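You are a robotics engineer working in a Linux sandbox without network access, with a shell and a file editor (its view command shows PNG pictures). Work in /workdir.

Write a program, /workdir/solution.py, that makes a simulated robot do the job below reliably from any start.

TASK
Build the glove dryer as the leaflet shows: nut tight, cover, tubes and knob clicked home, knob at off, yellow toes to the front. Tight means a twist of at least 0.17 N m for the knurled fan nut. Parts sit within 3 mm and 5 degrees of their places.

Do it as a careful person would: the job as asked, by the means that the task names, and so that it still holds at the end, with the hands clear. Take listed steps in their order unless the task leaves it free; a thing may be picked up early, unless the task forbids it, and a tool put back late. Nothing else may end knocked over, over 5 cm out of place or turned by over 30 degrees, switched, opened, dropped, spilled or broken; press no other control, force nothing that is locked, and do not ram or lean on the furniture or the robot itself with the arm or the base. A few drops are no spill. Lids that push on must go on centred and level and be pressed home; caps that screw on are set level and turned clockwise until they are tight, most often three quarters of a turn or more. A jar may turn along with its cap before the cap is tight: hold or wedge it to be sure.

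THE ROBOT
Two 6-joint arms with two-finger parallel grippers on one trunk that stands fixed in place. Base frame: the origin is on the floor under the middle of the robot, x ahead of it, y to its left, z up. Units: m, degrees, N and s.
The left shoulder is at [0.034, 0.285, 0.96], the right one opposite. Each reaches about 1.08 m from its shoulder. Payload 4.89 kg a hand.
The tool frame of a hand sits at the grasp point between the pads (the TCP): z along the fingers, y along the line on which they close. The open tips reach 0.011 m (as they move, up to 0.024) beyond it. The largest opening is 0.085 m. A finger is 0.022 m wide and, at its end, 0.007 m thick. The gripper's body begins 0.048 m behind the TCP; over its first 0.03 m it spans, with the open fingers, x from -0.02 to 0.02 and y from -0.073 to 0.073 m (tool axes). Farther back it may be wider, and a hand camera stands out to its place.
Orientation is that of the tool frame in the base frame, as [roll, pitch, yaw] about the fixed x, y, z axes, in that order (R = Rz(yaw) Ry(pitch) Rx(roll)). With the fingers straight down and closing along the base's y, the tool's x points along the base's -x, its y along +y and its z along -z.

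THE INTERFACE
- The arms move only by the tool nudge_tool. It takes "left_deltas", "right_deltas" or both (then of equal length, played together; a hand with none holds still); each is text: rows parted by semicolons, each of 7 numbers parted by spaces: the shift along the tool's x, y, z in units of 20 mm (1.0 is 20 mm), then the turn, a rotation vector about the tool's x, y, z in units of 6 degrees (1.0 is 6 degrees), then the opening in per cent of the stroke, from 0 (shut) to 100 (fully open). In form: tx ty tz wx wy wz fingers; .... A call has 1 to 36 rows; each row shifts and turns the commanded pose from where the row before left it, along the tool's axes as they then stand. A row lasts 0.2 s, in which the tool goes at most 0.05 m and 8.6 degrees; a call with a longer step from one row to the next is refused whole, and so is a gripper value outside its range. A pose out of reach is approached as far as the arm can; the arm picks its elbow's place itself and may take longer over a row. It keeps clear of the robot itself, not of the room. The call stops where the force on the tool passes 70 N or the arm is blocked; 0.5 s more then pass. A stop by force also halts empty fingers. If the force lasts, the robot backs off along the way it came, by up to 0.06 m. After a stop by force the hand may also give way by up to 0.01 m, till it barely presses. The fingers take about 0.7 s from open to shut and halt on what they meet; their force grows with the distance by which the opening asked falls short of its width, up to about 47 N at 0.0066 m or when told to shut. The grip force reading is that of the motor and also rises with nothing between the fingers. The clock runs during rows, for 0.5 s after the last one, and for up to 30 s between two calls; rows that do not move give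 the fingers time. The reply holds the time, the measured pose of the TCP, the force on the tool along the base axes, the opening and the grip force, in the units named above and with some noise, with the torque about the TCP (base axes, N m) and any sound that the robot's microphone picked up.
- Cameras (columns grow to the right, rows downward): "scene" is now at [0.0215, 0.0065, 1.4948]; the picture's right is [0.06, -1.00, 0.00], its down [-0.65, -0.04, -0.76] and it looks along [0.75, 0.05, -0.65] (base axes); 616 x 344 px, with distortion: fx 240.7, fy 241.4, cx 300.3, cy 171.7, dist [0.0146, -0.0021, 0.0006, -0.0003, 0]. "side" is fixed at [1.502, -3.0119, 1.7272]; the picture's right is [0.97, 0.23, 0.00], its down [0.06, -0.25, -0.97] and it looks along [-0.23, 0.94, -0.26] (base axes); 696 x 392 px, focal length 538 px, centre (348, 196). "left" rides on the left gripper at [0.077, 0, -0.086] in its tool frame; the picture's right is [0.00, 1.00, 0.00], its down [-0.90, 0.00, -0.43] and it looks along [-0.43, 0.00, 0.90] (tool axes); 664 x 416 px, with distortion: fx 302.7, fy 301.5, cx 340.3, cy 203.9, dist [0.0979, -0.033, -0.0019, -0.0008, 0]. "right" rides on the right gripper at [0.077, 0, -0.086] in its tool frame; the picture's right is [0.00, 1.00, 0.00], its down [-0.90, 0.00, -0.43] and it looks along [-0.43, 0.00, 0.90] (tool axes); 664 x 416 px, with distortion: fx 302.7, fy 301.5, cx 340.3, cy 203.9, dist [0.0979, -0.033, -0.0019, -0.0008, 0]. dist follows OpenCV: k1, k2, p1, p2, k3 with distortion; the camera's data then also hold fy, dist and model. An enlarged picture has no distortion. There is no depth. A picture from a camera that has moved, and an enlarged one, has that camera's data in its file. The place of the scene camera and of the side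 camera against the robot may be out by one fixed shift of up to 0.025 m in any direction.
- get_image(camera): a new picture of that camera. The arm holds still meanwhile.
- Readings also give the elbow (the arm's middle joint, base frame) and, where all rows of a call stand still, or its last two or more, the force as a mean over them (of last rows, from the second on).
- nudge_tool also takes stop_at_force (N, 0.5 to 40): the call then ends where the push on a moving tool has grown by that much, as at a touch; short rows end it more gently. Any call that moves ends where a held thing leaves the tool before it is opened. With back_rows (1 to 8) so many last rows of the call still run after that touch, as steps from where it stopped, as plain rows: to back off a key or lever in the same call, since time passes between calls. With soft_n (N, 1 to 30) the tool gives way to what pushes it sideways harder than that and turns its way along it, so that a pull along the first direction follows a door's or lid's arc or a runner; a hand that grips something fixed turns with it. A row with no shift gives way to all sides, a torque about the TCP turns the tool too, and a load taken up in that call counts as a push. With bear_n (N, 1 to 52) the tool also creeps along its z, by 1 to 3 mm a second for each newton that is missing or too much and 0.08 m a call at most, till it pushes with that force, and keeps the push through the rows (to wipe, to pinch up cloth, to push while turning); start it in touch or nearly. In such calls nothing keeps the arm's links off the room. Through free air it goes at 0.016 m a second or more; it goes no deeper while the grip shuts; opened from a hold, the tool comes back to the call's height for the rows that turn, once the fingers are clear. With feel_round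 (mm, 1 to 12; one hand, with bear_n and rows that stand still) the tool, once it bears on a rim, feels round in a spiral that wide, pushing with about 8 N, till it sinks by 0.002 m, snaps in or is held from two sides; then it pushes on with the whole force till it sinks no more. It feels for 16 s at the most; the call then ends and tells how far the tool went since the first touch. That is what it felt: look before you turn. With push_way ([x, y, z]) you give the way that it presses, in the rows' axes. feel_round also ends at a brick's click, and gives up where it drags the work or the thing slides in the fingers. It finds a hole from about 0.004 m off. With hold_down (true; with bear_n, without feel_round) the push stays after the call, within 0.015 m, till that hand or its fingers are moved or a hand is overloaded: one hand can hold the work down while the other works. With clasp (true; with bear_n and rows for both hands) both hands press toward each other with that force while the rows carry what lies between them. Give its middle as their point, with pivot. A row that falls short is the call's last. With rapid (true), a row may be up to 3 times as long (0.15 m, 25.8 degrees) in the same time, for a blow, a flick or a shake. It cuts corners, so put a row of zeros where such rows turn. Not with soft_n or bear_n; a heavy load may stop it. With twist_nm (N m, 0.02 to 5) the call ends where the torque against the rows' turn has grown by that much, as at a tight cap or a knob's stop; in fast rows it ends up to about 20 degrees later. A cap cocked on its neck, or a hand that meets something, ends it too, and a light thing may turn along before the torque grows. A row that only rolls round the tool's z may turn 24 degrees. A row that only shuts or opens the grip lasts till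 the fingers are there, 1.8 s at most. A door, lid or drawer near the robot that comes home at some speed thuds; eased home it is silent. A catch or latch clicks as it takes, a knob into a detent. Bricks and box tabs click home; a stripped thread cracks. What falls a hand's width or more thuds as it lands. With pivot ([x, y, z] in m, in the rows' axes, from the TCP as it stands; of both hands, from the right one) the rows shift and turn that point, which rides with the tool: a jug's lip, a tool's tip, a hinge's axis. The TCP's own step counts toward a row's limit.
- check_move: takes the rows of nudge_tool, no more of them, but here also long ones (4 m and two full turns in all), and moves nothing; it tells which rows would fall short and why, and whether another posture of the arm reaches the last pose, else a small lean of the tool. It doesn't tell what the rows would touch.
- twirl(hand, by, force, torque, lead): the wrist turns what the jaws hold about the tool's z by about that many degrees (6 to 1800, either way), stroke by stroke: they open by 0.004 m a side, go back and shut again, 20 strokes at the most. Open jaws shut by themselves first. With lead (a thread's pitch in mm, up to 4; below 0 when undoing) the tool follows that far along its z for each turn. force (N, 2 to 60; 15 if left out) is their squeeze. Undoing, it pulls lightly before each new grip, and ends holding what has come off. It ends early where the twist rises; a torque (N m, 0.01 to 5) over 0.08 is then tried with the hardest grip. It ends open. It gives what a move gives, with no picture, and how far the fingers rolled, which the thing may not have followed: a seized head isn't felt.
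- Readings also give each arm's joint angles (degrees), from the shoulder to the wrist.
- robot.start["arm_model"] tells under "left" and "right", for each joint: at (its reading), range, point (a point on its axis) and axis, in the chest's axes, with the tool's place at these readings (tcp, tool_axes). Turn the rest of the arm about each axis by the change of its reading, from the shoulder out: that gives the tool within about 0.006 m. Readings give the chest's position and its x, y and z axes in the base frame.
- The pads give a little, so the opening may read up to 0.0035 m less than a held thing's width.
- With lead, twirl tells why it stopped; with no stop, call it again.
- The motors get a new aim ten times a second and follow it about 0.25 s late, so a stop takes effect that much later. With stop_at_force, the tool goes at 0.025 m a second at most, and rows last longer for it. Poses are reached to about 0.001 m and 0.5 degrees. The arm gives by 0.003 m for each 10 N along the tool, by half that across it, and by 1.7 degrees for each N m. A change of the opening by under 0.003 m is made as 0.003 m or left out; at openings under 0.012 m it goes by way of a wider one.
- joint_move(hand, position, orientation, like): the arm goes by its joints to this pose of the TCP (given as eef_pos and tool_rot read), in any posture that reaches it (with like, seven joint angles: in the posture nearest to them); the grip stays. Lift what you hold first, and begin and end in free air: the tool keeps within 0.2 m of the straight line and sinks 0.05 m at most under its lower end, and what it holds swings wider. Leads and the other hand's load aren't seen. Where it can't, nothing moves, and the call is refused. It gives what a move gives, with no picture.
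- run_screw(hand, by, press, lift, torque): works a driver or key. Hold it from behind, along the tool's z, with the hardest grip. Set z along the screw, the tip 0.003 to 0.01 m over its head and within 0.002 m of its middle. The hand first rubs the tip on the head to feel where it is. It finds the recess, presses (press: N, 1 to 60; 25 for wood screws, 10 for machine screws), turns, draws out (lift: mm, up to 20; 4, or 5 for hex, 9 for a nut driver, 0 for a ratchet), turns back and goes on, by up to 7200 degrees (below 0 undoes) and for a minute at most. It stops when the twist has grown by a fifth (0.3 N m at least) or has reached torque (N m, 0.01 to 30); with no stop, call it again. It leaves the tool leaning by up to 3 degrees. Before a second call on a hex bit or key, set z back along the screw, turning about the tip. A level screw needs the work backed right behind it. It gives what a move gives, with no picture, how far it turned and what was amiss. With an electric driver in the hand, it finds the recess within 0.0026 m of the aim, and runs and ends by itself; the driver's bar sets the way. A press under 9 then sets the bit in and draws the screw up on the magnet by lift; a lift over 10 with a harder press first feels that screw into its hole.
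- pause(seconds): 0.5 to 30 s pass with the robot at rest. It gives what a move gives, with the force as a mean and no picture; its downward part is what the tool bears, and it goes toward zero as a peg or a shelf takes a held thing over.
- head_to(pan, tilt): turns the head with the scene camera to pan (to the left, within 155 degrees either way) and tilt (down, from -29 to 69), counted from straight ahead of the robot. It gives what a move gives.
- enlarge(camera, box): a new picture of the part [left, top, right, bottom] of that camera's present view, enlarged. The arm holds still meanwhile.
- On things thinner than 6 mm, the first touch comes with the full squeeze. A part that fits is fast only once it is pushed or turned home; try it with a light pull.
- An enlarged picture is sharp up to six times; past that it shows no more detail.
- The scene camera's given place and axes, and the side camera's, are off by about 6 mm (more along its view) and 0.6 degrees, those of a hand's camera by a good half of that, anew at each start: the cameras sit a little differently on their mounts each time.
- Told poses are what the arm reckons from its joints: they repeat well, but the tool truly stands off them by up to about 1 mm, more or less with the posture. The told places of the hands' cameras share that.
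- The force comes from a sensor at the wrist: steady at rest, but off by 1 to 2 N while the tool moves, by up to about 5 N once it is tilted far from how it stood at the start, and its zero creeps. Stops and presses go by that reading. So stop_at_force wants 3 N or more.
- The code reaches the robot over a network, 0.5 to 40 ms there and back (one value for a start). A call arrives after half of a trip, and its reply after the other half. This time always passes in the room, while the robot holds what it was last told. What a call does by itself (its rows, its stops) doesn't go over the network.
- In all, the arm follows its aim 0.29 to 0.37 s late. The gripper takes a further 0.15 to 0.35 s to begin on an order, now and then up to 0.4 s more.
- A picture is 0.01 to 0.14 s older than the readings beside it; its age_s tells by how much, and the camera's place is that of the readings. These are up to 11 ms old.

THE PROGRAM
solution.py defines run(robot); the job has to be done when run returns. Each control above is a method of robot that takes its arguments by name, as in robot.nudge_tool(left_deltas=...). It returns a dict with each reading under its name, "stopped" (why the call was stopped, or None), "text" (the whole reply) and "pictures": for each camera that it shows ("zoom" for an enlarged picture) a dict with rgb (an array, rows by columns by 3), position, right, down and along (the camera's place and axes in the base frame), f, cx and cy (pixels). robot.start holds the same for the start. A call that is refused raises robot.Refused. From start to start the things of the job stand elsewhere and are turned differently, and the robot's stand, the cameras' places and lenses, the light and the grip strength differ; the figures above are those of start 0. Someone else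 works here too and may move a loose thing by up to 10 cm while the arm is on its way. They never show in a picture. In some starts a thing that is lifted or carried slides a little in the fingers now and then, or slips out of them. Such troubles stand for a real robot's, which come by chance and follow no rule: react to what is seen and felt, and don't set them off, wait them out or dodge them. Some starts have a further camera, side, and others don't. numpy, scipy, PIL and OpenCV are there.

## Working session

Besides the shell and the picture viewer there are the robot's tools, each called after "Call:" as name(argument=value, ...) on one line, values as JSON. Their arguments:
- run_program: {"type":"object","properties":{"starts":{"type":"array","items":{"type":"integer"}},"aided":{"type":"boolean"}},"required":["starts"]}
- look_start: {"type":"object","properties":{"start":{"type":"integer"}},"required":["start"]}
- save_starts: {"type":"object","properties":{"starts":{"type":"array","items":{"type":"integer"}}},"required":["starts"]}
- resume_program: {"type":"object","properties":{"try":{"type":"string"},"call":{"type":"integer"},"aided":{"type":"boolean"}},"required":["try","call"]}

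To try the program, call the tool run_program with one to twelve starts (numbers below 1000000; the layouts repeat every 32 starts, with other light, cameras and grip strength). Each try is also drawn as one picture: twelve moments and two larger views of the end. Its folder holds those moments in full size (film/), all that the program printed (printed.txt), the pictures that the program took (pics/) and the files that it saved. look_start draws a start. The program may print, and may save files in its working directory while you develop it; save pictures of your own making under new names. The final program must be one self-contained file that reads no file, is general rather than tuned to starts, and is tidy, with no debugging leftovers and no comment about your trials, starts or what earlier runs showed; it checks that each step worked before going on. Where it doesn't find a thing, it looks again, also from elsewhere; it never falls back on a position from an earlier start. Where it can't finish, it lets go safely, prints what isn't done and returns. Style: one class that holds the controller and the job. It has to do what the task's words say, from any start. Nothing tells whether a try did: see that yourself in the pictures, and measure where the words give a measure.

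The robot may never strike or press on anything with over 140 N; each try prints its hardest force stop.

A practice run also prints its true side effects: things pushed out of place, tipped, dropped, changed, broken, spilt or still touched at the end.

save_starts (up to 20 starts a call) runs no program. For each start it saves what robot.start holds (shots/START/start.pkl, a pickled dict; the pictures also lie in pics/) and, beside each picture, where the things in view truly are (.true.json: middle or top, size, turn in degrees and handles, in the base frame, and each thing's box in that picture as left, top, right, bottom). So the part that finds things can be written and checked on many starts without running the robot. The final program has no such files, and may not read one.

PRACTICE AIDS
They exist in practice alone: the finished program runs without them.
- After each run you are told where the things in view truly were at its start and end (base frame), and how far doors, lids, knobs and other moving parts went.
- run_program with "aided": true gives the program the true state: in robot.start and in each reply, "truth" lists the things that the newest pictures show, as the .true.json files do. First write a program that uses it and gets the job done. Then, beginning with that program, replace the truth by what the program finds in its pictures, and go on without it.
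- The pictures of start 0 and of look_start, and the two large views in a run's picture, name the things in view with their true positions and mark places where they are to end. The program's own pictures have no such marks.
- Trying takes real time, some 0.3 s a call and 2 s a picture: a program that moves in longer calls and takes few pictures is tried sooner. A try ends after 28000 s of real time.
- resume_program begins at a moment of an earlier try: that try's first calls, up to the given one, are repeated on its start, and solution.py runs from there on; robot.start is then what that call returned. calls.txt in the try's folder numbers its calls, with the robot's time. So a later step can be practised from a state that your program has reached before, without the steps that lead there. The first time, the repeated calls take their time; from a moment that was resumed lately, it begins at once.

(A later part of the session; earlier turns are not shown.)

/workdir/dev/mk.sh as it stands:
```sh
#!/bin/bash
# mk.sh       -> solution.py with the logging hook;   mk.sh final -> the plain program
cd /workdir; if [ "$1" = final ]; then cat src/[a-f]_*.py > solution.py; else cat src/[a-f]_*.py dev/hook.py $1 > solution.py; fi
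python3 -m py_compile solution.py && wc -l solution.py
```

```bash
cd /workdir
for s in 157 131; do grep -n "slipped" -B16 runs/016_start$s/log.txt | grep "#\|PRINT\|now" | cut -c1-200 | sed 's/  */ /g'; echo; done
```

```text
330- #203 t448 R29 <0.4202 -0.4492 1.1203 l180 h-180> w62.4/62.0 g0 F[0 1 0] 
332- #204 t452 L14 <0.9584 0.4271 0.8242 l180 h-165> w62.4/62.0 g0 F[0 0 0] 
335- now [collar <0.9593 0.4243 0.7397 l0 h15>] est-true [ 1.3 0.3 -0.3] yaw -0.0
336- #206 t454 L2 <0.9591 0.4259 0.7755 l180 h-165> w62.4/62.0 g0 F[ 0 -1 1] 
337- #207 t456 L3 <0.9592 0.4253 0.7631 l180 h-165> w62.4/62.0 g0 F[ 0 -1 0] {'stop_at_force': 6} 
338- #208 t457 L1 <0.9593 0.4252 0.7634 l180 h-165> w44.9/44.5 g2 F[1 0 1] 
339- #209 t458 L5 <0.9591 0.4239 0.7770 l180 h-165> w44.9/44.5 g2 F[ 1 -1 -1] {'stop_at_force': 8} 
343- #210 t460 L3 <0.9589 0.4239 0.9092 l180 h-165> w44.9/44.5 g2 F[ 0 -1 -1] 
344- #211 t463 L10 <0.7163 0.0843 0.9088 l180 h165> w44.9/44.5 g2 F[ 0 -1 0] 
345- #212 t464 L3 <0.7158 0.0849 0.8082 l180 h165> w44.9/44.5 g1 F[ 0 -1 0] 
346:PRINT trying again, as the collar slipped out of the fingers

342- #230 t473 R2 <0.6587 0.2303 0.7801 l170 h-135> w61.6/62.0 g0 F[0 0 0] 
343- #231 t475 R4 <0.6613 0.2319 0.7647 l170 h-135> w61.6/62.0 g0 F[0 0 0] {'stop_at_force': 6} 
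344- #232 t476 R1 <0.6613 0.2319 0.7649 l170 h-135> w45.2/44.5 g2 F[0 0 1] 
345- #233 t478 R4 <0.6612 0.2317 0.7790 l170 h-135> w45.2/44.5 g2 F[ 0 0 -1] {'stop_at_force': 8} 
349- #234 t479 R3 <0.6609 0.2318 0.9099 l170 h-135> w45.2/44.5 g2 F[ 1 1 -1] 
350- #235 t482 R10 <0.9234 -0.0803 0.9093 l170 h180> w45.2/44.5 g2 F[0 0 0] 
351- #236 t484 R1 <0.9247 -0.0813 0.8904 l170 h180> w45.2/44.5 g1 F[0 1 0] 
357- #238 t486 R1 <0.9248 -0.0815 0.8598 l170 h180> w45.2/44.5 g1 F[0 0 0] {'stop_at_force': 6} 
358:PRINT trying again, as the collar slipped out of the fingers
518- #401 t631 R13 <0.4209 -0.4506 1.1205 l180 h180> w61.6/62.0 g0 F[0 0 0] 
520- #402 t634 L12 <0.8468 0.1654 0.8229 l170 h165> w62.4/62.0 g0 F[0 1 0] 
521- #403 t635 L1 <0.8488 0.1673 0.8234 l170 h165> w62.4/62.0 g0 F[-1 0 -1] 
524- now [collar <0.8598 0.1641 0.7397 l0 h-15>] est-true [ 0.8 0.1 -0.3] yaw -0.0
525- #405 t636 L1 <0.8573 0.1652 0.7794 l170 h165> w62.4/62.0 g0 F[0 1 0] 
526- #406 t637 L4 <0.8602 0.1646 0.7640 l170 h165> w62.4/62.0 g0 F[0 0 0] {'stop_at_force': 6} 
527- #407 t638 L1 <0.8601 0.1645 0.7643 l170 h165> w44.8/44.5 g2 F[0 0 1] 
528- #408 t640 L5 <0.8599 0.1644 0.7776 l170 h165> w44.8/44.5 g2 F[0 0 0] {'stop_at_force': 8} 
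532- #409 t641 L2 <0.8588 0.1646 0.8598 l170 h165> w44.8/44.5 g2 F[ 0 0 -1] 
533- #410 t644 L6 <0.8175 -0.0647 0.8906 l170 h150> w44.8/44.5 g1 F[ 0 0 -1] 
534:PRINT trying again, as the collar slipped out of the fingers
```

```bash
cd /workdir && for s in 129 133 134 142 157 131; do echo $s; grep -h "/44.5" runs/016_start$s/log.txt | grep -o "w[0-9.]*/44.5 g[0-9]*" | sed 's/\/44.5//' | uniq | tr '\n' ' ' | cut -c1-600; echo; done; grep -n "did not close" -B3 runs/016_start13[34]/log.txt | cut -c1-230 | sed 's/  */ /g'
```

```text
129
w44.4 g14 w45.6 g1 w45.1 g2 w45.1 g1 w46.4 g5 w46.4 g20 w45.6 g2 w45.6 g3 w45.6 g2 w48.0 g13 w45.6 g2 w45.6 g3 w45.6 g2 w45.1 g3 w45.1 g2 w45.1 g3 w45.1 g2 w45.1 g3 w45.1 g2 w45.1 g3 w38.9 g16 w45.1 g3 w45.1 g2 w45.1 g3 w43.9 g3 w43.9 g4 w43.9 g5 w43.9 g4 w44.4 g4 w46.0 g2 w45.6 g2 w45.6 g3 w45.6 g2 w45.6 g3 w45.6 g2 w45.6 g3 w45.6 g2 w45.6 g3 w45.1 g3 w45.1 g2 w45.1 g3 w45.1 g2 w45.1 g3 w45.1 g2 w45.6 g3 w45.1 g3 w45.6 g3 w45.1 g3 w45.1 g2 w45.1 g3 w45.1 g2 w45.1 g3 w43.9 g4 w43.9 g5 w43.9 g4 w45.1 g4 w45.1 g3 w45.1 g2 w45.1 g3 w45.1 g2 w45.1 g3 w45.1 g2 w45.1 g3 w45.1 g2 

133
w45.6 g2 w45.6 g1 w45.6 g2 w47.3 g6 w47.6 g8 w45.2 g2 w44.9 g2 w44.9 g1 w44.9 g2 w46.4 g6 w46.4 g17 w38.8 g12 w46.1 g2 w45.6 g2 w45.6 g1 w47.6 g11 w38.8 g14 w45.2 g2 w44.9 g2 w44.9 g1 w44.9 g2 w46.4 g6 w46.4 g7 

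134
w47.5 g0 w44.9 g4 w44.9 g3 w44.9 g4 w47.2 g12 w47.2 g13 w44.9 g0 w43.9 g4 w43.9 g3 w43.9 g4 w47.2 g11 w44.9 g1 w44.9 g2 w46.5 g7 w46.5 g8 w45.2 g3 w45.2 g2 w45.2 g3 w44.9 g4 w44.9 g3 w44.9 g2 w44.9 g3 w47.5 g12 w47.5 g20 w47.5 g22 

142
w45.6 g2 w45.6 g1 w45.6 g2 w45.6 g1 w45.6 g2 w47.6 g10 w47.6 g19 w47.6 g18 w45.6 g2 w48.0 g10 w45.2 g2 w47.2 g10 w45.6 g2 w45.2 g2 w47.6 g10 

157
w45.2 g2 w45.2 g1 w45.2 g2 w46.8 g9 w44.9 g2 w44.9 g1 w44.9 g2 w45.2 g2 w44.9 g2 w44.9 g1 w44.9 g2 w47.2 g11 w47.2 g18 w47.2 g17 w54.2 g1 w44.9 g2 w46.0 g6 w47.6 g14 w47.6 g18 

131
w45.2 g2 w45.2 g1 w44.8 g1 w45.2 g1 w45.2 g2 w44.8 g2 w44.8 g3 w44.8 g2 w47.6 g15 w44.0 g3 w44.0 g2 w44.0 g3 w47.2 g20 w47.2 g13 w44.8 g2 w44.8 g1 w44.8 g2 

runs/016_start133/log.txt-408- #240 t519 L4 <1.0105 0.1612 0.7655 l160 h165> w62.1/62.0 g0 F[0 1 0] {'stop_at_force': 6} 
runs/016_start133/log.txt-409- #241 t520 L1 <1.0103 0.1611 0.7665 l160 h165> w38.8/44.5 g14 F[-2 1 2] 
runs/016_start133/log.txt-410- #242 t522 L1 <1.0102 0.1611 0.7657 l160 h165> w62.4/62.0 g0 F[0 0 0] 
runs/016_start133/log.txt:411:PRINT trying again, as the fingers did not close on the collar as they should
--
runs/016_start134/log.txt-361- #223 t481 R3 <0.6783 0.1917 0.7629 l180 h-120> w62.7/62.0 g0 F[0 0 1] {'stop_at_force': 6} 
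runs/016_start134/log.txt-362- #224 t483 R1 <0.6783 0.1917 0.7628 l180 h-120> w44.9/44.5 g0 F[0 0 1] 
runs/016_start134/log.txt-363- #225 t484 R1 <0.6783 0.1917 0.7628 l180 h-120> w62.7/62.0 g0 F[1 0 1] 
runs/016_start134/log.txt:364:PRINT trying again, as the fingers did not close on the collar as they should
--
runs/016_start134/log.txt-443- #292 t557 R4 <0.8777 0.1287 0.7648 l160 h-135> w62.4/62.0 g0 F[-1 0 -1] {'stop_at_force': 6} 
runs/016_start134/log.txt-444- #293 t558 R1 <0.8776 0.1287 0.7650 l160 h-135> w44.9/44.5 g1 F[-1 0 0] 
runs/016_start134/log.txt-445- #294 t560 R1 <0.8776 0.1287 0.7650 l160 h-135> w61.7/62.0 g0 F[ 0 -1 -1] 
runs/016_start134/log.txt:446:PRINT trying again, as the fingers did not close on the collar as they should
```

```bash
cd /workdir && grep -n "awkward" -B19 runs/016_start129/log.txt | grep -v "plan_route\|park" | head -17 | cut -c1-230 | sed 's/  */ /g'; grep -n "find_in_hand" -A1 runs/016_start129/log.txt | tail -8 | cut -c1-200; for s in 129 133 134 142 157 131; do grep -h "mounts" runs/016_start$s/log.txt; done
```

```text
393- #234 t526 L12 <0.8482 0.4462 0.8225 l161 h-165> w61.6/62.0 g0 F[-1 2 0] 
394- look_at_part(left, [collar <0.8698 0.4526 0.7394 l0 h15>])
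395- see [view69] fit(sup 0.60 match 0.69 seen 137 vals [ 1.4 0.1 0. 0. -0. -0. -0.1]) 
396- now [collar <0.8712 0.4527 0.7394 l0 h15>] est-true [ 0.2 0.7 -0.6] yaw 0.0
397- #236 t527 L1 <0.8643 0.4512 0.7822 l160 h-165> w61.6/62.0 g0 F[ 0 2 -1] 
398- #237 t528 L4 <0.8703 0.4520 0.7653 l160 h-165> w61.6/62.0 g0 F[ 0 2 -1] {'stop_at_force': 6} 
399- #238 t530 L1 <0.8703 0.4520 0.7655 l160 h-165> w45.6/44.5 g2 F[0 2 0] 
400- #239 t532 L5 <0.8699 0.4522 0.7793 l160 h-165> w45.6/44.5 g2 F[ 0 2 -1] {'stop_at_force': 8} 
401-install([collar <0.1100 -0.0520 0.0610 l0 h0>], <0.8392 -0.1872 0.8004 l0 h-44>)
402- bring_over(<0.8392 -0.1872 0.8004 l0 h-44>, 0.065)
404- #240 t533 L3 <0.7996 0.4496 0.8588 l160 h-165> w45.6/44.5 g2 F[ 0 2 -2] 
405- #241 t536 L14 <0.7824 -0.1441 0.8893 l160 h136> w45.6/44.5 g2 F[-1 1 0] 
406- #242 t537 L1 <0.7836 -0.1437 0.8919 l160 h136> w45.6/44.5 g3 F[ 0 1 -1] 
407- #243 t539 L2 <0.8387 -0.1867 0.8922 l160 h135> w45.6/44.5 g3 F[-1 1 1] 
408- find_in_hand() = fit(sup 0.58 match 0.84 seen 175 vals [ 0.2 -0.1 0.1 -0. -3.9 -0. -3.8]) 
409- <0.8403 -0.1884 0.8660 l4 h-45> moved [ 1. -0.1 -0.1 -0. -3.9 0. ] est-true [ 0.9 -0.1 -1. ] yaw 0.0
410- base [view70] fit(sup 0.51 match 0.69 seen 179 vals [ 0.7 -0.9 0. 0. 0. -0.1 0. ]) est-true [ 1.2 0.7 -0.6] yaw -0.3
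765:      find_in_hand() = fit(sup 0.61 match 0.77 seen 166 vals [-0.2 -0.  -0.  -0.  -0.1  0.  -6.5]) 
766-         <0.8680 0.4548 0.7840 l0 h15> moved [-0.2 -0.  -0.  -0.  -0.1 -0. ] est-true [-0.1  0.8  0. ] yaw -0.0
--
793:    find_in_hand() = fit(sup 0.59 match 0.81 seen 172 vals [ 0.3 -0.3  1.  -0.  -3.7  0.  -5. ]) 
794-       <0.8402 -0.1881 0.8662 l4 h-44> moved [ 1.1 -0.3  0.8 -0.  -3.7  0. ] est-true [0.9 0.2 0.2] yaw 0.0
--
806:        find_in_hand() = fit(sup 0.61 match 0.81 seen 174 vals [-0.5  0.4 -0.  -0.  -0.1 -0.  -5. ]) 
807-           <0.8659 0.4554 0.7846 l0 h15> moved [-0.4  0.4 -0.  -0.  -0.1 -0. ] est-true [-0.1  0.4  0.6] yaw 0.0
      mounts [array([-0.3,  2.7, -6.3, -0.2,  0.2, -0.1]), array([ 1.8,  1.9, -6.8,  0.2, -0.4, -0.2])]
      mounts [array([-2. , -2.7, -2.9,  0. ,  0.1,  0.2]), array([-0.2,  0.4, -8.8, -0.3,  0.1, -0.5])]
      mounts [array([ 2.1,  3.2, -1.4, -0.3,  0. ,  0. ]), array([0.3, 3.3, 3.6, 0.3, 0.3, 0. ])]
      mounts [array([-0.7,  3.6,  1. ,  0.1, -0.2,  0.3]), array([ 3.1, -1.1, -0.4, -0.2, -0.1,  0.3])]
      mounts [array([-2.5,  2. ,  6. ,  0.2,  0. ,  0.1]), array([ 1.2, -1.9,  4.3,  0.3,  0.3, -0.2])]
      mounts [array([-1. , -2.3, -4.1,  0.3,  0.2, -0.1]), array([-1.4, -1.7, -1.8,  0. , -0.1, -0. ])]
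```

```bash
cd /workdir && for s in 133 134 142; do echo $s; grep -h "SEAT\|find_at_place\|adjust(\|press_home(" runs/016_start$s/log.txt | sed -e 's/  */ /g; s/find_at_place() = fit(//; s/vals.*\] / /; s/match/m/; s/beside/b/; s/above/a/; s/lean/l/; s/turned/t/; s/ cpu.*//; s/<[^>]*>//' | awk '/SEAT/{printf "\n%s",$0; next}{printf " |%s",$0}' | cut -c1-250; echo; done; grep -h END runs/016_*/log.txt
```

```text
133

 SEAT fan True miss [-0.7 0. -0.2] tilt 30 fast False | sup 0.75 m 0.99 seen 134  b 0.1 a 0.2 l 0.7 t 0.0) 
 SEAT fan nut True miss [-0. 0.5 0.9] tilt 0 fast True | sup 0.74 m 0.75 seen 111  b 0.4 a -0.2 l 0.4 t 0.0) 
 SEAT filter True miss [ 0. -0.2 0.1] tilt 10 fast False | sup 0.83 m 1.00 seen 121  b 0.6 a 0.5 l 0.5 t 0.0) 
 SEAT cover True miss [-0.1 -0.3 0. ] tilt 0 fast True | sup 0.59 m 0.76 seen 148  b 0.1 a -0.1 l 0.4 t 0.0) 
 SEAT cartridge True miss [ 1.1 0.4 -0.4] tilt 10 fast False | sup 0.79 m 0.99 seen 104  b 0.8 a 1.5 l 0.6 t 0.0) 
 SEAT knob True miss [-0.5 0. 0.1] tilt 0 fast True | sup 0.81 m 0.94 seen 147  b 0.4 a -0.3 l 1.1 t -1.3) 
 SEAT collar True miss [ 0.8 0.5 -2.2] tilt 20 fast False | sup 0.94 m 0.88 seen 88  b 0.5 a -0.2 l 0.1 t 0.0) 
 SEAT collar True miss [ 0.6 0.9 -3.4] tilt 16 fast False | sup 0.74 m 0.89 seen 98  b 0.2 a 0.6 l 0.5 t 0.0) 
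 SEAT collar True miss [-0.7 -0. -0.4] tilt 10 fast False | sup 0.77 m 0.71 seen 102  b 0.4 a 0.3 l 0.5 t 0.0) 
 SEAT collar True miss [-0.2 0.1 0.2] tilt 0 fast False | sup 0.80 m 0.77 seen 112  b 0.1 a -0.1 l 0.6 t 0.0) 
 SEAT long tube True miss [-0.8 -0.2 -0.4] tilt 30 fast True | sup 0.75 m 0.90 seen 112  b 0.3 a -0.1 l 0.3 t 0.0) 
 SEAT long tube True miss [-0.1 -0.2 -1.6] tilt 50 fast True | sup 0.71 m 0.81 seen 143  b 0.0 a -0.0 l 0.1 t 0.0) 
 SEAT short tube True miss [-0.3 0.1 -1. ] tilt 50 fast True | sup 0.81 m 0.95 seen 140  b 0.1 a -0.1 l 0.2 t 0.0) 
 SEAT short tube True miss [ 0.3 -0.2 -0. ] tilt 50 fast True | sup 0.84 m 0.87 seen 94  b 0.3 a -0.2 l 0.5 t 0.0) 
 SEAT glove nozzle True miss [-0.2 -0.1 0.1] tilt 0 fast False | sup 0.75 m 0.90 seen 98  b 0.2 a 0.4 l 0.3 t -0.9) 
 SEAT glove nozzle True miss [-0.3 -0.2 -0.1] tilt 0 fast False | sup 0.75 m 0.96 seen 101  b 0.3 a 0.0 l 0.3 t -1.3) 
 SEAT boot nozzle True miss [-0.4 0.2 0.5] tilt 30 fast False | sup 0.81 m 0.93 seen 152  b 0.2 a -0.5 l 0.1 t 0.4) 
 SEAT boot nozzle True miss [-0.5 0.1 0.1] tilt 10 fast False | sup 0.90 m 0.82 seen 129  b 0.1 a -0.3 l 0.2 t 0.3)  | sup 0.83 m 0.93 seen 679  b 0.4 a 1.0 l 1.1 t -0.9)  | sup 0.76 m 0.89 seen 466  b 0.8 a -0.8 l 1.8 t 0.0)  | sup 0.75 m 0.89 seen 

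134

 SEAT fan True miss [ 0.3 0.1 -0.1] tilt 0 fast False | sup 0.92 m 1.00 seen 162  b 0.3 a -0.3 l 0.5 t 0.0) 
 SEAT fan nut True miss [-0.6 0.1 -0.7] tilt 0 fast True | sup 0.75 m 0.62 seen 118  b 0.4 a 0.3 l 0.4 t 0.0) 
 SEAT filter True miss [ 1.2 -0.4 0.3] tilt 30 fast False | sup 0.70 m 1.00 seen 119  b 0.4 a 0.1 l 0.3 t 0.0) 
 SEAT cover True miss [0.1 0.2 0.2] tilt 0 fast True | sup 0.64 m 0.79 seen 156  b 0.2 a 0.4 l 0.7 t 0.0) 
 SEAT knob True miss [-0.6 0.1 -0.6] tilt 10 fast True | sup 0.80 m 0.89 seen 156  b 0.2 a 0.7 l 1.1 t 4.9)  | adjust([knob ], fit(sup 0.80 m 0.89 seen 156  b 0.2 a 0.7 l 1.1 t 4.9)) | sup 0.76 m 0.90 seen 140  b 0.3 a 1.1 l 1.0 t -2.4) 
 SEAT cartridge True miss [-0.3 1. -0.4] tilt 10 fast False | sup 0.70 m 0.58 seen 103  b 0.9 a 1.6 l 0.7 t 0.0) 
 SEAT collar True miss [ 2.3 0.4 -2.7] tilt 16 fast False | sup 0.77 m 0.89 seen 106  b 0.2 a 1.0 l 0.5 t 0.0) 
 SEAT collar True miss [ 0.8 0.3 -1.4] tilt 10 fast False | sup 0.66 m 0.81 seen 107  b 0.1 a 0.3 l 0.7 t 0.0) 
 SEAT collar True miss [ 1.1 -0.2 -0.8] tilt 20 fast False | sup 0.73 m 0.90 seen 104  b 0.3 a 0.7 l 0.4 t 0.0) 
 SEAT collar True miss [ 2.1 -0.4 -2.2] tilt 4 fast False | sup 0.80 m 0.79 seen 121  b 0.3 a 1.2 l 0.6 t 0.0) 
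 SEAT short tube True miss [1.3 0.9 0.1] tilt 30 fast True | sup 0.77 m 0.71 seen 99  b 0.6 a 0.5 l 0.3 t 0.0) 
 SEAT short tube True miss [ 0.1 -0.5 -0. ] tilt 0 fast True | sup 0.75 m 0.68 seen 146  b 0.5 a 0.6 l 0.3 t 0.0) 
 SEAT long tube True miss [ 0.4 0.4 -0.4] tilt 40 fast True | sup 0.73 m 0.90 seen 121  b 0.7 a 0.8 l 0.2 t 0.0) 
 SEAT long tube True miss [ 0.1 -0.7 -11.2] tilt 50 fast True | sup 0.78 m 0.90 seen 102  b 0.3 a -0.9 l 0.2 t 0.0) 
 SEAT glove nozzle True miss [-0.6 0.2 -6.2] tilt 30 fast False | sup 0.71 m 0.96 seen 108  b 0.4 a 1.3 l 0.2 t 0.9) 
 SEAT glove nozzle True miss [ 0.1 0.4 -0.2] tilt 0 fast False | sup 0.69 m 0.94 seen 107  b 0.6 a 1.5 l 0.2 t -0.4) 
 SEAT boot nozzle True miss [-0.6 1.1 -0.2] tilt 10 fast False | sup 0.93 m 0.94 seen 143  b 0.3 a 1.5 l 0.0 t -2.3)  | adjust([boot nozzle ], fit(sup 0.93 m 0.94 seen 143  b 0.3 a 1.5 l 0.0 t -2.3)) | sup 0.93 m 0.92 seen 141  b 0.3 a 1.3 l 0.1 t -0
 SEAT boot nozzle True miss [ 0.4 -0.4 0.5] tilt 0 fast False | sup 0.93 m 0.74 seen 145  b 0.3 a 0.1 l 0.2 t -0.1)  | sup 0.78 m 0.87 seen 442  b 0.6 a 1.1 l 1.1 t -1.4)  | sup 0.76 m 0.93 seen 536  b 1.2 a 1.2 l 1.0 t 0.0)  | sup 0.83 m 0.85 seen 4

142

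 SEAT fan True miss [-0.2 -0.3 0.1] tilt 40 fast False | sup 0.92 m 0.99 seen 154  b 0.7 a 3.5 l 0.5 t 0.0)  | adjust([fan ], fit(sup 0.92 m 0.99 seen 154  b 0.7 a 3.5 l 0.5 t 0.0)) | sup 0.80 m 0.98 seen 148  b 0.6 a 0.0 l 0.8 t 0.0) 
 SEAT fan nut True miss [1. 0.1 0. ] tilt 0 fast True | sup 0.70 m 0.64 seen 112  b 0.2 a -0.2 l 0.4 t 0.0) 
 SEAT filter True miss [ 0.1 -0. -0.1] tilt 10 fast False | sup 0.79 m 1.00 seen 128  b 0.1 a -0.2 l 0.3 t 0.0) 
 SEAT cover True miss [-0. -0.3 -0. ] tilt 10 fast True | sup 0.60 m 0.77 seen 155  b 0.2 a 0.3 l 0.3 t 0.0) 
 SEAT knob True miss [ 1.3 0. -5.3] tilt 20 fast True | sup 0.69 m 0.90 seen 74  b 0.5 a 0.5 l 0.2 t 2.1)  | adjust([knob ], fit(sup 0.69 m 0.90 seen 74  b 0.5 a 0.5 l 0.2 t 2.1)) | sup 0.67 m 0.94 seen 85  b 0.4 a 0.5 l 0.3 t -1.9) 
 SEAT cartridge True miss [-0.8 0.9 -0.4] tilt 0 fast False | sup 0.91 m 1.00 seen 104  b 1.7 a 2.4 l 1.0 t 0.0) 
 SEAT collar True miss [ 1.5 0.5 -1.6] tilt 30 fast False | sup 0.79 m 0.97 seen 95  b 0.4 a 0.3 l 0.4 t 0.0) 
 SEAT collar True miss [-1. -0.1 -0.5] tilt 10 fast False | sup 0.78 m 0.88 seen 104  b 0.3 a 0.2 l 0.7 t 0.0) 
 SEAT collar True miss [0.1 0.3 0.4] tilt 10 fast False | sup 0.72 m 0.93 seen 107  b 0.3 a 0.5 l 0.6 t 0.0) 
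 SEAT collar True miss [ 0.1 -0.7 -0.2] tilt 0 fast False | sup 0.78 m 0.82 seen 118  b 0.3 a -0.4 l 0.7 t 0.0) 
 SEAT short tube True miss [-1.2 1. 1.9] tilt 50 fast True | sup 0.77 m 0.92 seen 96  b 0.8 a 1.4 l 1.3 t 0.0) 
 SEAT short tube True miss [ 1.2 -0.3 0.9] tilt 50 fast True | sup 0.71 m 0.90 seen 95  b 0.7 a 0.5 l 0.7 t 0.0) 
 SEAT long tube True miss [ 0.2 -0.4 -0.1] tilt 10 fast True | sup 0.72 m 0.73 seen 106  b 0.1 a 0.3 l 0.4 t 0.0) 
 SEAT long tube True miss [ 1.3 -1.2 0.7] tilt 50 fast True | sup 0.80 m 0.90 seen 92  b 0.3 a 1.2 l 0.8 t 0.0) 
 SEAT glove nozzle True miss [-0.4 0.1 -0.6] tilt 30 fast False | sup 0.67 m 0.98 seen 106  b 0.0 a 0.9 l 0.3 t -0.0) 
 SEAT glove nozzle True miss [ 0.1 -0.1 0.2] tilt 20 fast False | sup 0.85 m 0.97 seen 108  b 0.5 a 0.5 l 0.1 t -1.3) 
 SEAT boot nozzle True miss [ 0.1 -0.5 -0. ] tilt 10 fast False | sup 0.91 m 0.77 seen 148  b 0.4 a -0.3 l 0.2 t 0.2) 
 SEAT boot nozzle True miss [ 0.5 -0.6 0.2] tilt 0 fast False | sup 0.91 m 0.84 seen 141  b 0.7 a 0.4 l 0.2 t -0.8)  | sup 0.74 m 0.83 seen 433  b 0.4 a 0.8 l 0.5 t -4.4)  | adjust([knob ], fit(sup 0.74 m 0.83 seen 433  b 0.4 a 0.8 l 0.5 t -4.4)) | s

END t 863 calls 475 views 132 cpu 44 real 1354 MB 218
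END t 744 calls 577 views 328 cpu 79 real 1345 MB 221
END t 990 calls 556 views 169 cpu 57 real 1632 MB 219
END t 1103 calls 641 views 204 cpu 58 real 1944 MB 221
END t 1100 calls 701 views 266 cpu 59 real 1898 MB 221
END t 779 calls 598 views 330 cpu 92 real 1425 MB 220
```

```bash
cd /workdir && grep -h "AT knob" -B1 runs/016_start1*/log.txt | grep -v "^--" | sed -e 's/  */ /g; s/find_at_place() = fit(//; s/vals.*\] beside/b/' | paste - - | cut -c1-200; echo; grep -n "not where it was seen" -B3 runs/016_start131/log.txt | cut -c1-200;  grep "fan nut <" runs/016_start131/log.txt | head -8 | cut -c1-170 | sed 's/  */ /g'; echo; grep -n "SEAT long tube True miss \[  0.1" -B12 runs/016_start134/log.txt | grep "#\|moved" | cut -c1-150 | sed 's/  */ /g';  grep -n "SEAT glove nozzle True miss \[-0.6" -B24 runs/016_start134/log.txt | grep "#\|moved\|MOVE" | cut -c1-190 | sed 's/  */ /g'
```

```text
 #178 t434 R6 <0.8216 -0.0779 0.8246 l180 h-164> w29.5/0.0 g42 F[6 1 3] {'bear_n': 3} 	 SEAT knob True miss [ 0.1 0.3 -4.4] tilt 0 fast True
 sup 0.77 match 0.90 seen 149 b 0.3 above -0.3 lean 0.9 turned -2.5) 	 AT knob [61] est-true [ 1. 1.4 -0.8] yaw 0.4
 sup 0.79 match 0.91 seen 146 b 0.3 above -0.2 lean 0.9 turned -0.9) 	 AT knob [62] est-true [ 0.7 1.3 -0.8] yaw -0.0
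 #222 t460 R6 <0.8018 -0.1756 0.8299 l180 h180> w30.8/0.0 g48 F[2 1 4] {'bear_n': 3} 	 SEAT knob True miss [-0. 0.2 0. ] tilt 0 fast True
 sup 0.77 match 0.80 seen 151 b 0.4 above -0.2 lean 1.2 turned -1.4) 	 AT knob [94] est-true [ 1.1 0. -0.5] yaw -0.5
 #173 t409 R6 <0.8243 -0.1538 0.8298 l180 h-168> w29.9/0.0 g36 F[2 0 4] {'bear_n': 3} 	 SEAT knob True miss [-0.5 0. 0.1] tilt 0 fast True
 sup 0.81 match 0.94 seen 147 b 0.4 above -0.3 lean 1.1 turned -1.3) 	 AT knob [61] est-true [ 0.8 0.6 -0. ] yaw -1.3
 sup 0.83 match 0.93 seen 679 b 0.4 above 1.0 lean 1.1 turned -0.9) 	 AT knob [148, 147, 156, 144, 143, 160] est-true [0.4 0.5 1.2] yaw -0.7
 #157 t380 R6 <0.9512 -0.1935 0.8301 l170 h-31> w29.7/0.0 g44 F[3 2 2] {'bear_n': 3} 	 SEAT knob True miss [-0.6 0.1 -0.6] tilt 10 fast True
 sup 0.80 match 0.89 seen 156 b 0.2 above 0.7 lean 1.1 turned 4.9) 	 AT knob [58] est-true [-0.3 0.2 0.1] yaw 2.3
 sup 0.76 match 0.90 seen 140 b 0.3 above 1.1 lean 1.0 turned -2.4) 	 AT knob [59] est-true [-0.2 0.8 0.5] yaw -0.1
 sup 0.78 match 0.87 seen 442 b 0.6 above 1.1 lean 1.1 turned -1.4) 	 AT knob [187, 186, 182, 191, 195, 184] est-true [-0.8 0.2 0.6] yaw 1.5
 #255 t453 R6 <0.9922 -0.1477 0.8263 l159 h176> w30.8/0.0 g38 F[2 2 3] {'bear_n': 3} 	 SEAT knob True miss [ 1.3 0. -5.3] tilt 20 fast True
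 sup 0.69 match 0.90 seen 74 b 0.5 above 0.5 lean 0.2 turned 2.1) 	 AT knob [123] est-true [-0.3 -0.6 -0.4] yaw 2.5
 sup 0.67 match 0.94 seen 85 b 0.4 above 0.5 lean 0.3 turned -1.9) 	 AT knob [124] est-true [-0.5 -0.8 -0.4] yaw 0.5
 sup 0.74 match 0.83 seen 433 b 0.4 above 0.8 lean 0.5 turned -4.4) 	 AT knob [185, 184, 181, 180, 189, 182] est-true [-1.2 -0.5 -0.1] yaw -2.1
 sup 0.71 match 0.83 seen 407 b 0.6 above 1.5 lean 0.4 turned -4.1) 	 AT knob [217, 221, 214, 225, 213, 212] est-true [-1.3 -0.5 0.6] yaw -1.8
 sup 0.75 match 0.80 seen 416 b 0.4 above 1.0 lean 0.5 turned -3.9) 	 AT knob [249, 248, 244, 253, 252, 246] est-true [-1.4 -0.2 0.1] yaw -1.6
 #153 t364 R6 <0.9392 -0.1432 0.8301 l170 h72> w29.6/0.0 g48 F[6 3 2] {'bear_n': 3} 	 SEAT knob True miss [-0.5 -0.1 -0.6] tilt 10 fast True
 sup 0.75 match 0.97 seen 155 b 0.4 above 0.2 lean 0.4 turned 1.0) 	 AT knob [58] est-true [-0.9 0.5 -0. ] yaw -0.9

99-  #81 t109  R6 <0.6708 -0.0235 0.8241 l180 h-165> w39.2/38.5 g0 F[ 0 -1  0]  
100-  look_at_part(right, [fan nut <0.6710 -0.0226 0.7397 l0 h15>])
101-    see [view47] fit(sup 0.06 match 0.00 seen 116 vals [-2.9  3.8 -0.  -0.   0.   0.   0.1]) 
102:PRINT trying again, as the fan nut is not where it was seen
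 [fan nut <0.6710 -0.0226 0.7397 l0 h-0>] 0.49 est-true [-0. 0.4 0.2] yaw -0.0
next_move([[fan nut <0.0000 0.0000 0.0830 l0 h0>]]) = MOVE(fan nut right <0.6710 -0.0226 0.7397 l0 h15> tool<0.6710 -0.0226 0.7658 l180 h-165> w24 -> <0.8697 -0.1754 0.82
 look_at_part(right, [fan nut <0.6710 -0.0226 0.7397 l0 h15>])
 [fan nut <0.6614 0.0754 0.7397 l0 h-0>] 0.44 est-true [-0.6 -0.6 0.2] yaw -0.0
next_move([[fan nut <0.0000 0.0000 0.0830 l0 h0>]]) = MOVE(fan nut right <0.6614 0.0754 0.7397 l0 h30> tool<0.6614 0.0754 0.7658 l180 h-150> w24 -> <0.8699 -0.1754 0.8227
 look_at_part(right, [fan nut <0.6614 0.0754 0.7397 l0 h30>])
 now [fan nut <0.6617 0.0758 0.7397 l0 h30>] est-true [-0.3 -0.2 0.2] yaw 0.0
install([fan nut <0.0000 0.0000 0.0830 l0 h0>], <0.8699 -0.1754 0.8227 l0 h15>)

749- #482 t863 L5 <0.8054 -0.2420 0.9872 l130 h-75> w36.0/0.0 g44 F[ 2 0 -3] 
751- <0.8072 -0.2535 0.8579 l1 h104> moved [-0.3 0.7 -8.4 0.1 0.2 0. ] est-true [ 0.4 0. -12.1] yaw -0.0
755- #484 t864 L1 <0.8057 -0.2414 0.9640 l130 h-75> w36.0/0.0 g44 F[ 1 -1 -2] {'stop_at_force': 6} 
756- #485 t868 L16 <0.8059 -0.2415 0.9392 l130 h-75> w36.0/0.0 g44 F[ 1 -1 -2] {'stop_at_force': 4} 
757- #486 t870 L5 <0.8057 -0.2407 0.9318 l130 h-75> w36.0/0.0 g44 F[ 0 -1 9] {'bear_n': 7.4} 
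758- #487 t872 L5 <0.8052 -0.2402 0.9315 l129 h-76> w36.0/0.0 g44 F[ 1 -1 15] {'bear_n': 14.8} 
759- #488 t873 L5 <0.8053 -0.2416 0.9306 l129 h-76> w36.0/0.0 g44 F[ 4 -5 22] {'bear_n': 22.2} heard: snap
760- #489 t875 L6 <0.8055 -0.2418 0.9306 l129 h-76> w36.0/0.0 g44 F[ 2 -4 2] {'bear_n': 3} 
780- #497 t890 R1 <0.7120 -0.4324 0.8372 l150 h-149> w68.0/67.5 g0 F[ 0 -1 2] 
781- #498 t892 R7 <0.6977 -0.4409 0.8080 l150 h-149> w68.0/67.5 g0 F[-1 -1 3] {'stop_at_force': 6} 
782- #499 t894 R1 <0.6978 -0.4408 0.8083 l150 h-149> w54.1/0.0 g44 F[-2 -2 6] 
783- #500 t896 R5 <0.6978 -0.4407 0.8217 l150 h-149> w54.1/0.0 g44 F[ 0 -1 2] {'stop_at_force': 8} 
787- #501 t898 R6 <0.6966 -0.4399 1.0791 l150 h-149> w54.1/0.0 g44 F[ 0 -1 1] 
788- #502 t902 R18 <0.9513 -0.0818 1.0782 l150 h-15> w54.1/0.0 g44 F[1 0 0] 
789- #503 t903 R1 <0.9521 -0.0834 1.0798 l150 h-16> w54.1/0.0 g44 F[1 0 0] 
790- #504 t904 R2 <0.9602 -0.0809 0.9967 l150 h-16> w54.1/0.0 g44 F[ 1 0 -1] 
792- <0.9655 -0.0824 0.9215 l0 h74> moved [-0.2 0.5 -6.2 0.1 -0. 0.1] est-true [-0.4 0.4 -7. ] yaw -0.5
796- #506 t906 R1 <0.9600 -0.0819 0.9715 l150 h-16> w54.1/0.0 g44 F[1 0 0] {'stop_at_force': 6} 
797- #507 t910 R17 <0.9596 -0.0818 0.9457 l150 h-16> w54.1/0.0 g44 F[ 1 0 -1] {'stop_at_force': 4} 
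798- #508 t912 R5 <0.9595 -0.0818 0.9413 l150 h-16> w54.1/0.0 g43 F[0 1 5] {'bear_n': 5.0} 
799- #509 t913 R5 <0.9594 -0.0815 0.9413 l150 h-16> w54.1/0.0 g44 F[ 0 -1 9] {'bear_n': 10.0} 
800- #510 t915 R6 <0.9595 -0.0817 0.9413 l150 h-16> w54.1/0.0 g44 F[1 1 3] {'bear_n': 3} 
```

```bash
cd /workdir && wc -l src/*.py dev/*.py dev/*.sh
```

```text
   147 src/a_geom.py
   218 src/b_mesh.py
   218 src/c_parts.py
   379 src/d_find.py
   190 src/e_plan.py
   627 src/f_job.py
    14 dev/e1.py
    21 dev/e2.py
    34 dev/e3.py
    19 dev/e4.py
    42 dev/e5.py
    52 dev/e6.py
    65 dev/e7.py
    19 dev/e8.py
    23 dev/fitdims.py
    37 dev/fitpads.py
    42 dev/fitparts.py
   116 dev/hook.py
    62 dev/lib0.py
    55 dev/lib1.py
    14 dev/rect.py
    45 dev/shape.py
    14 dev/sheet.py
    23 dev/t_find.py
    39 dev/t_job.py
    19 dev/t_plan.py
    44 dev/vis.py
     3 dev/lg.sh
     4 dev/mk.sh
  2585 total
```

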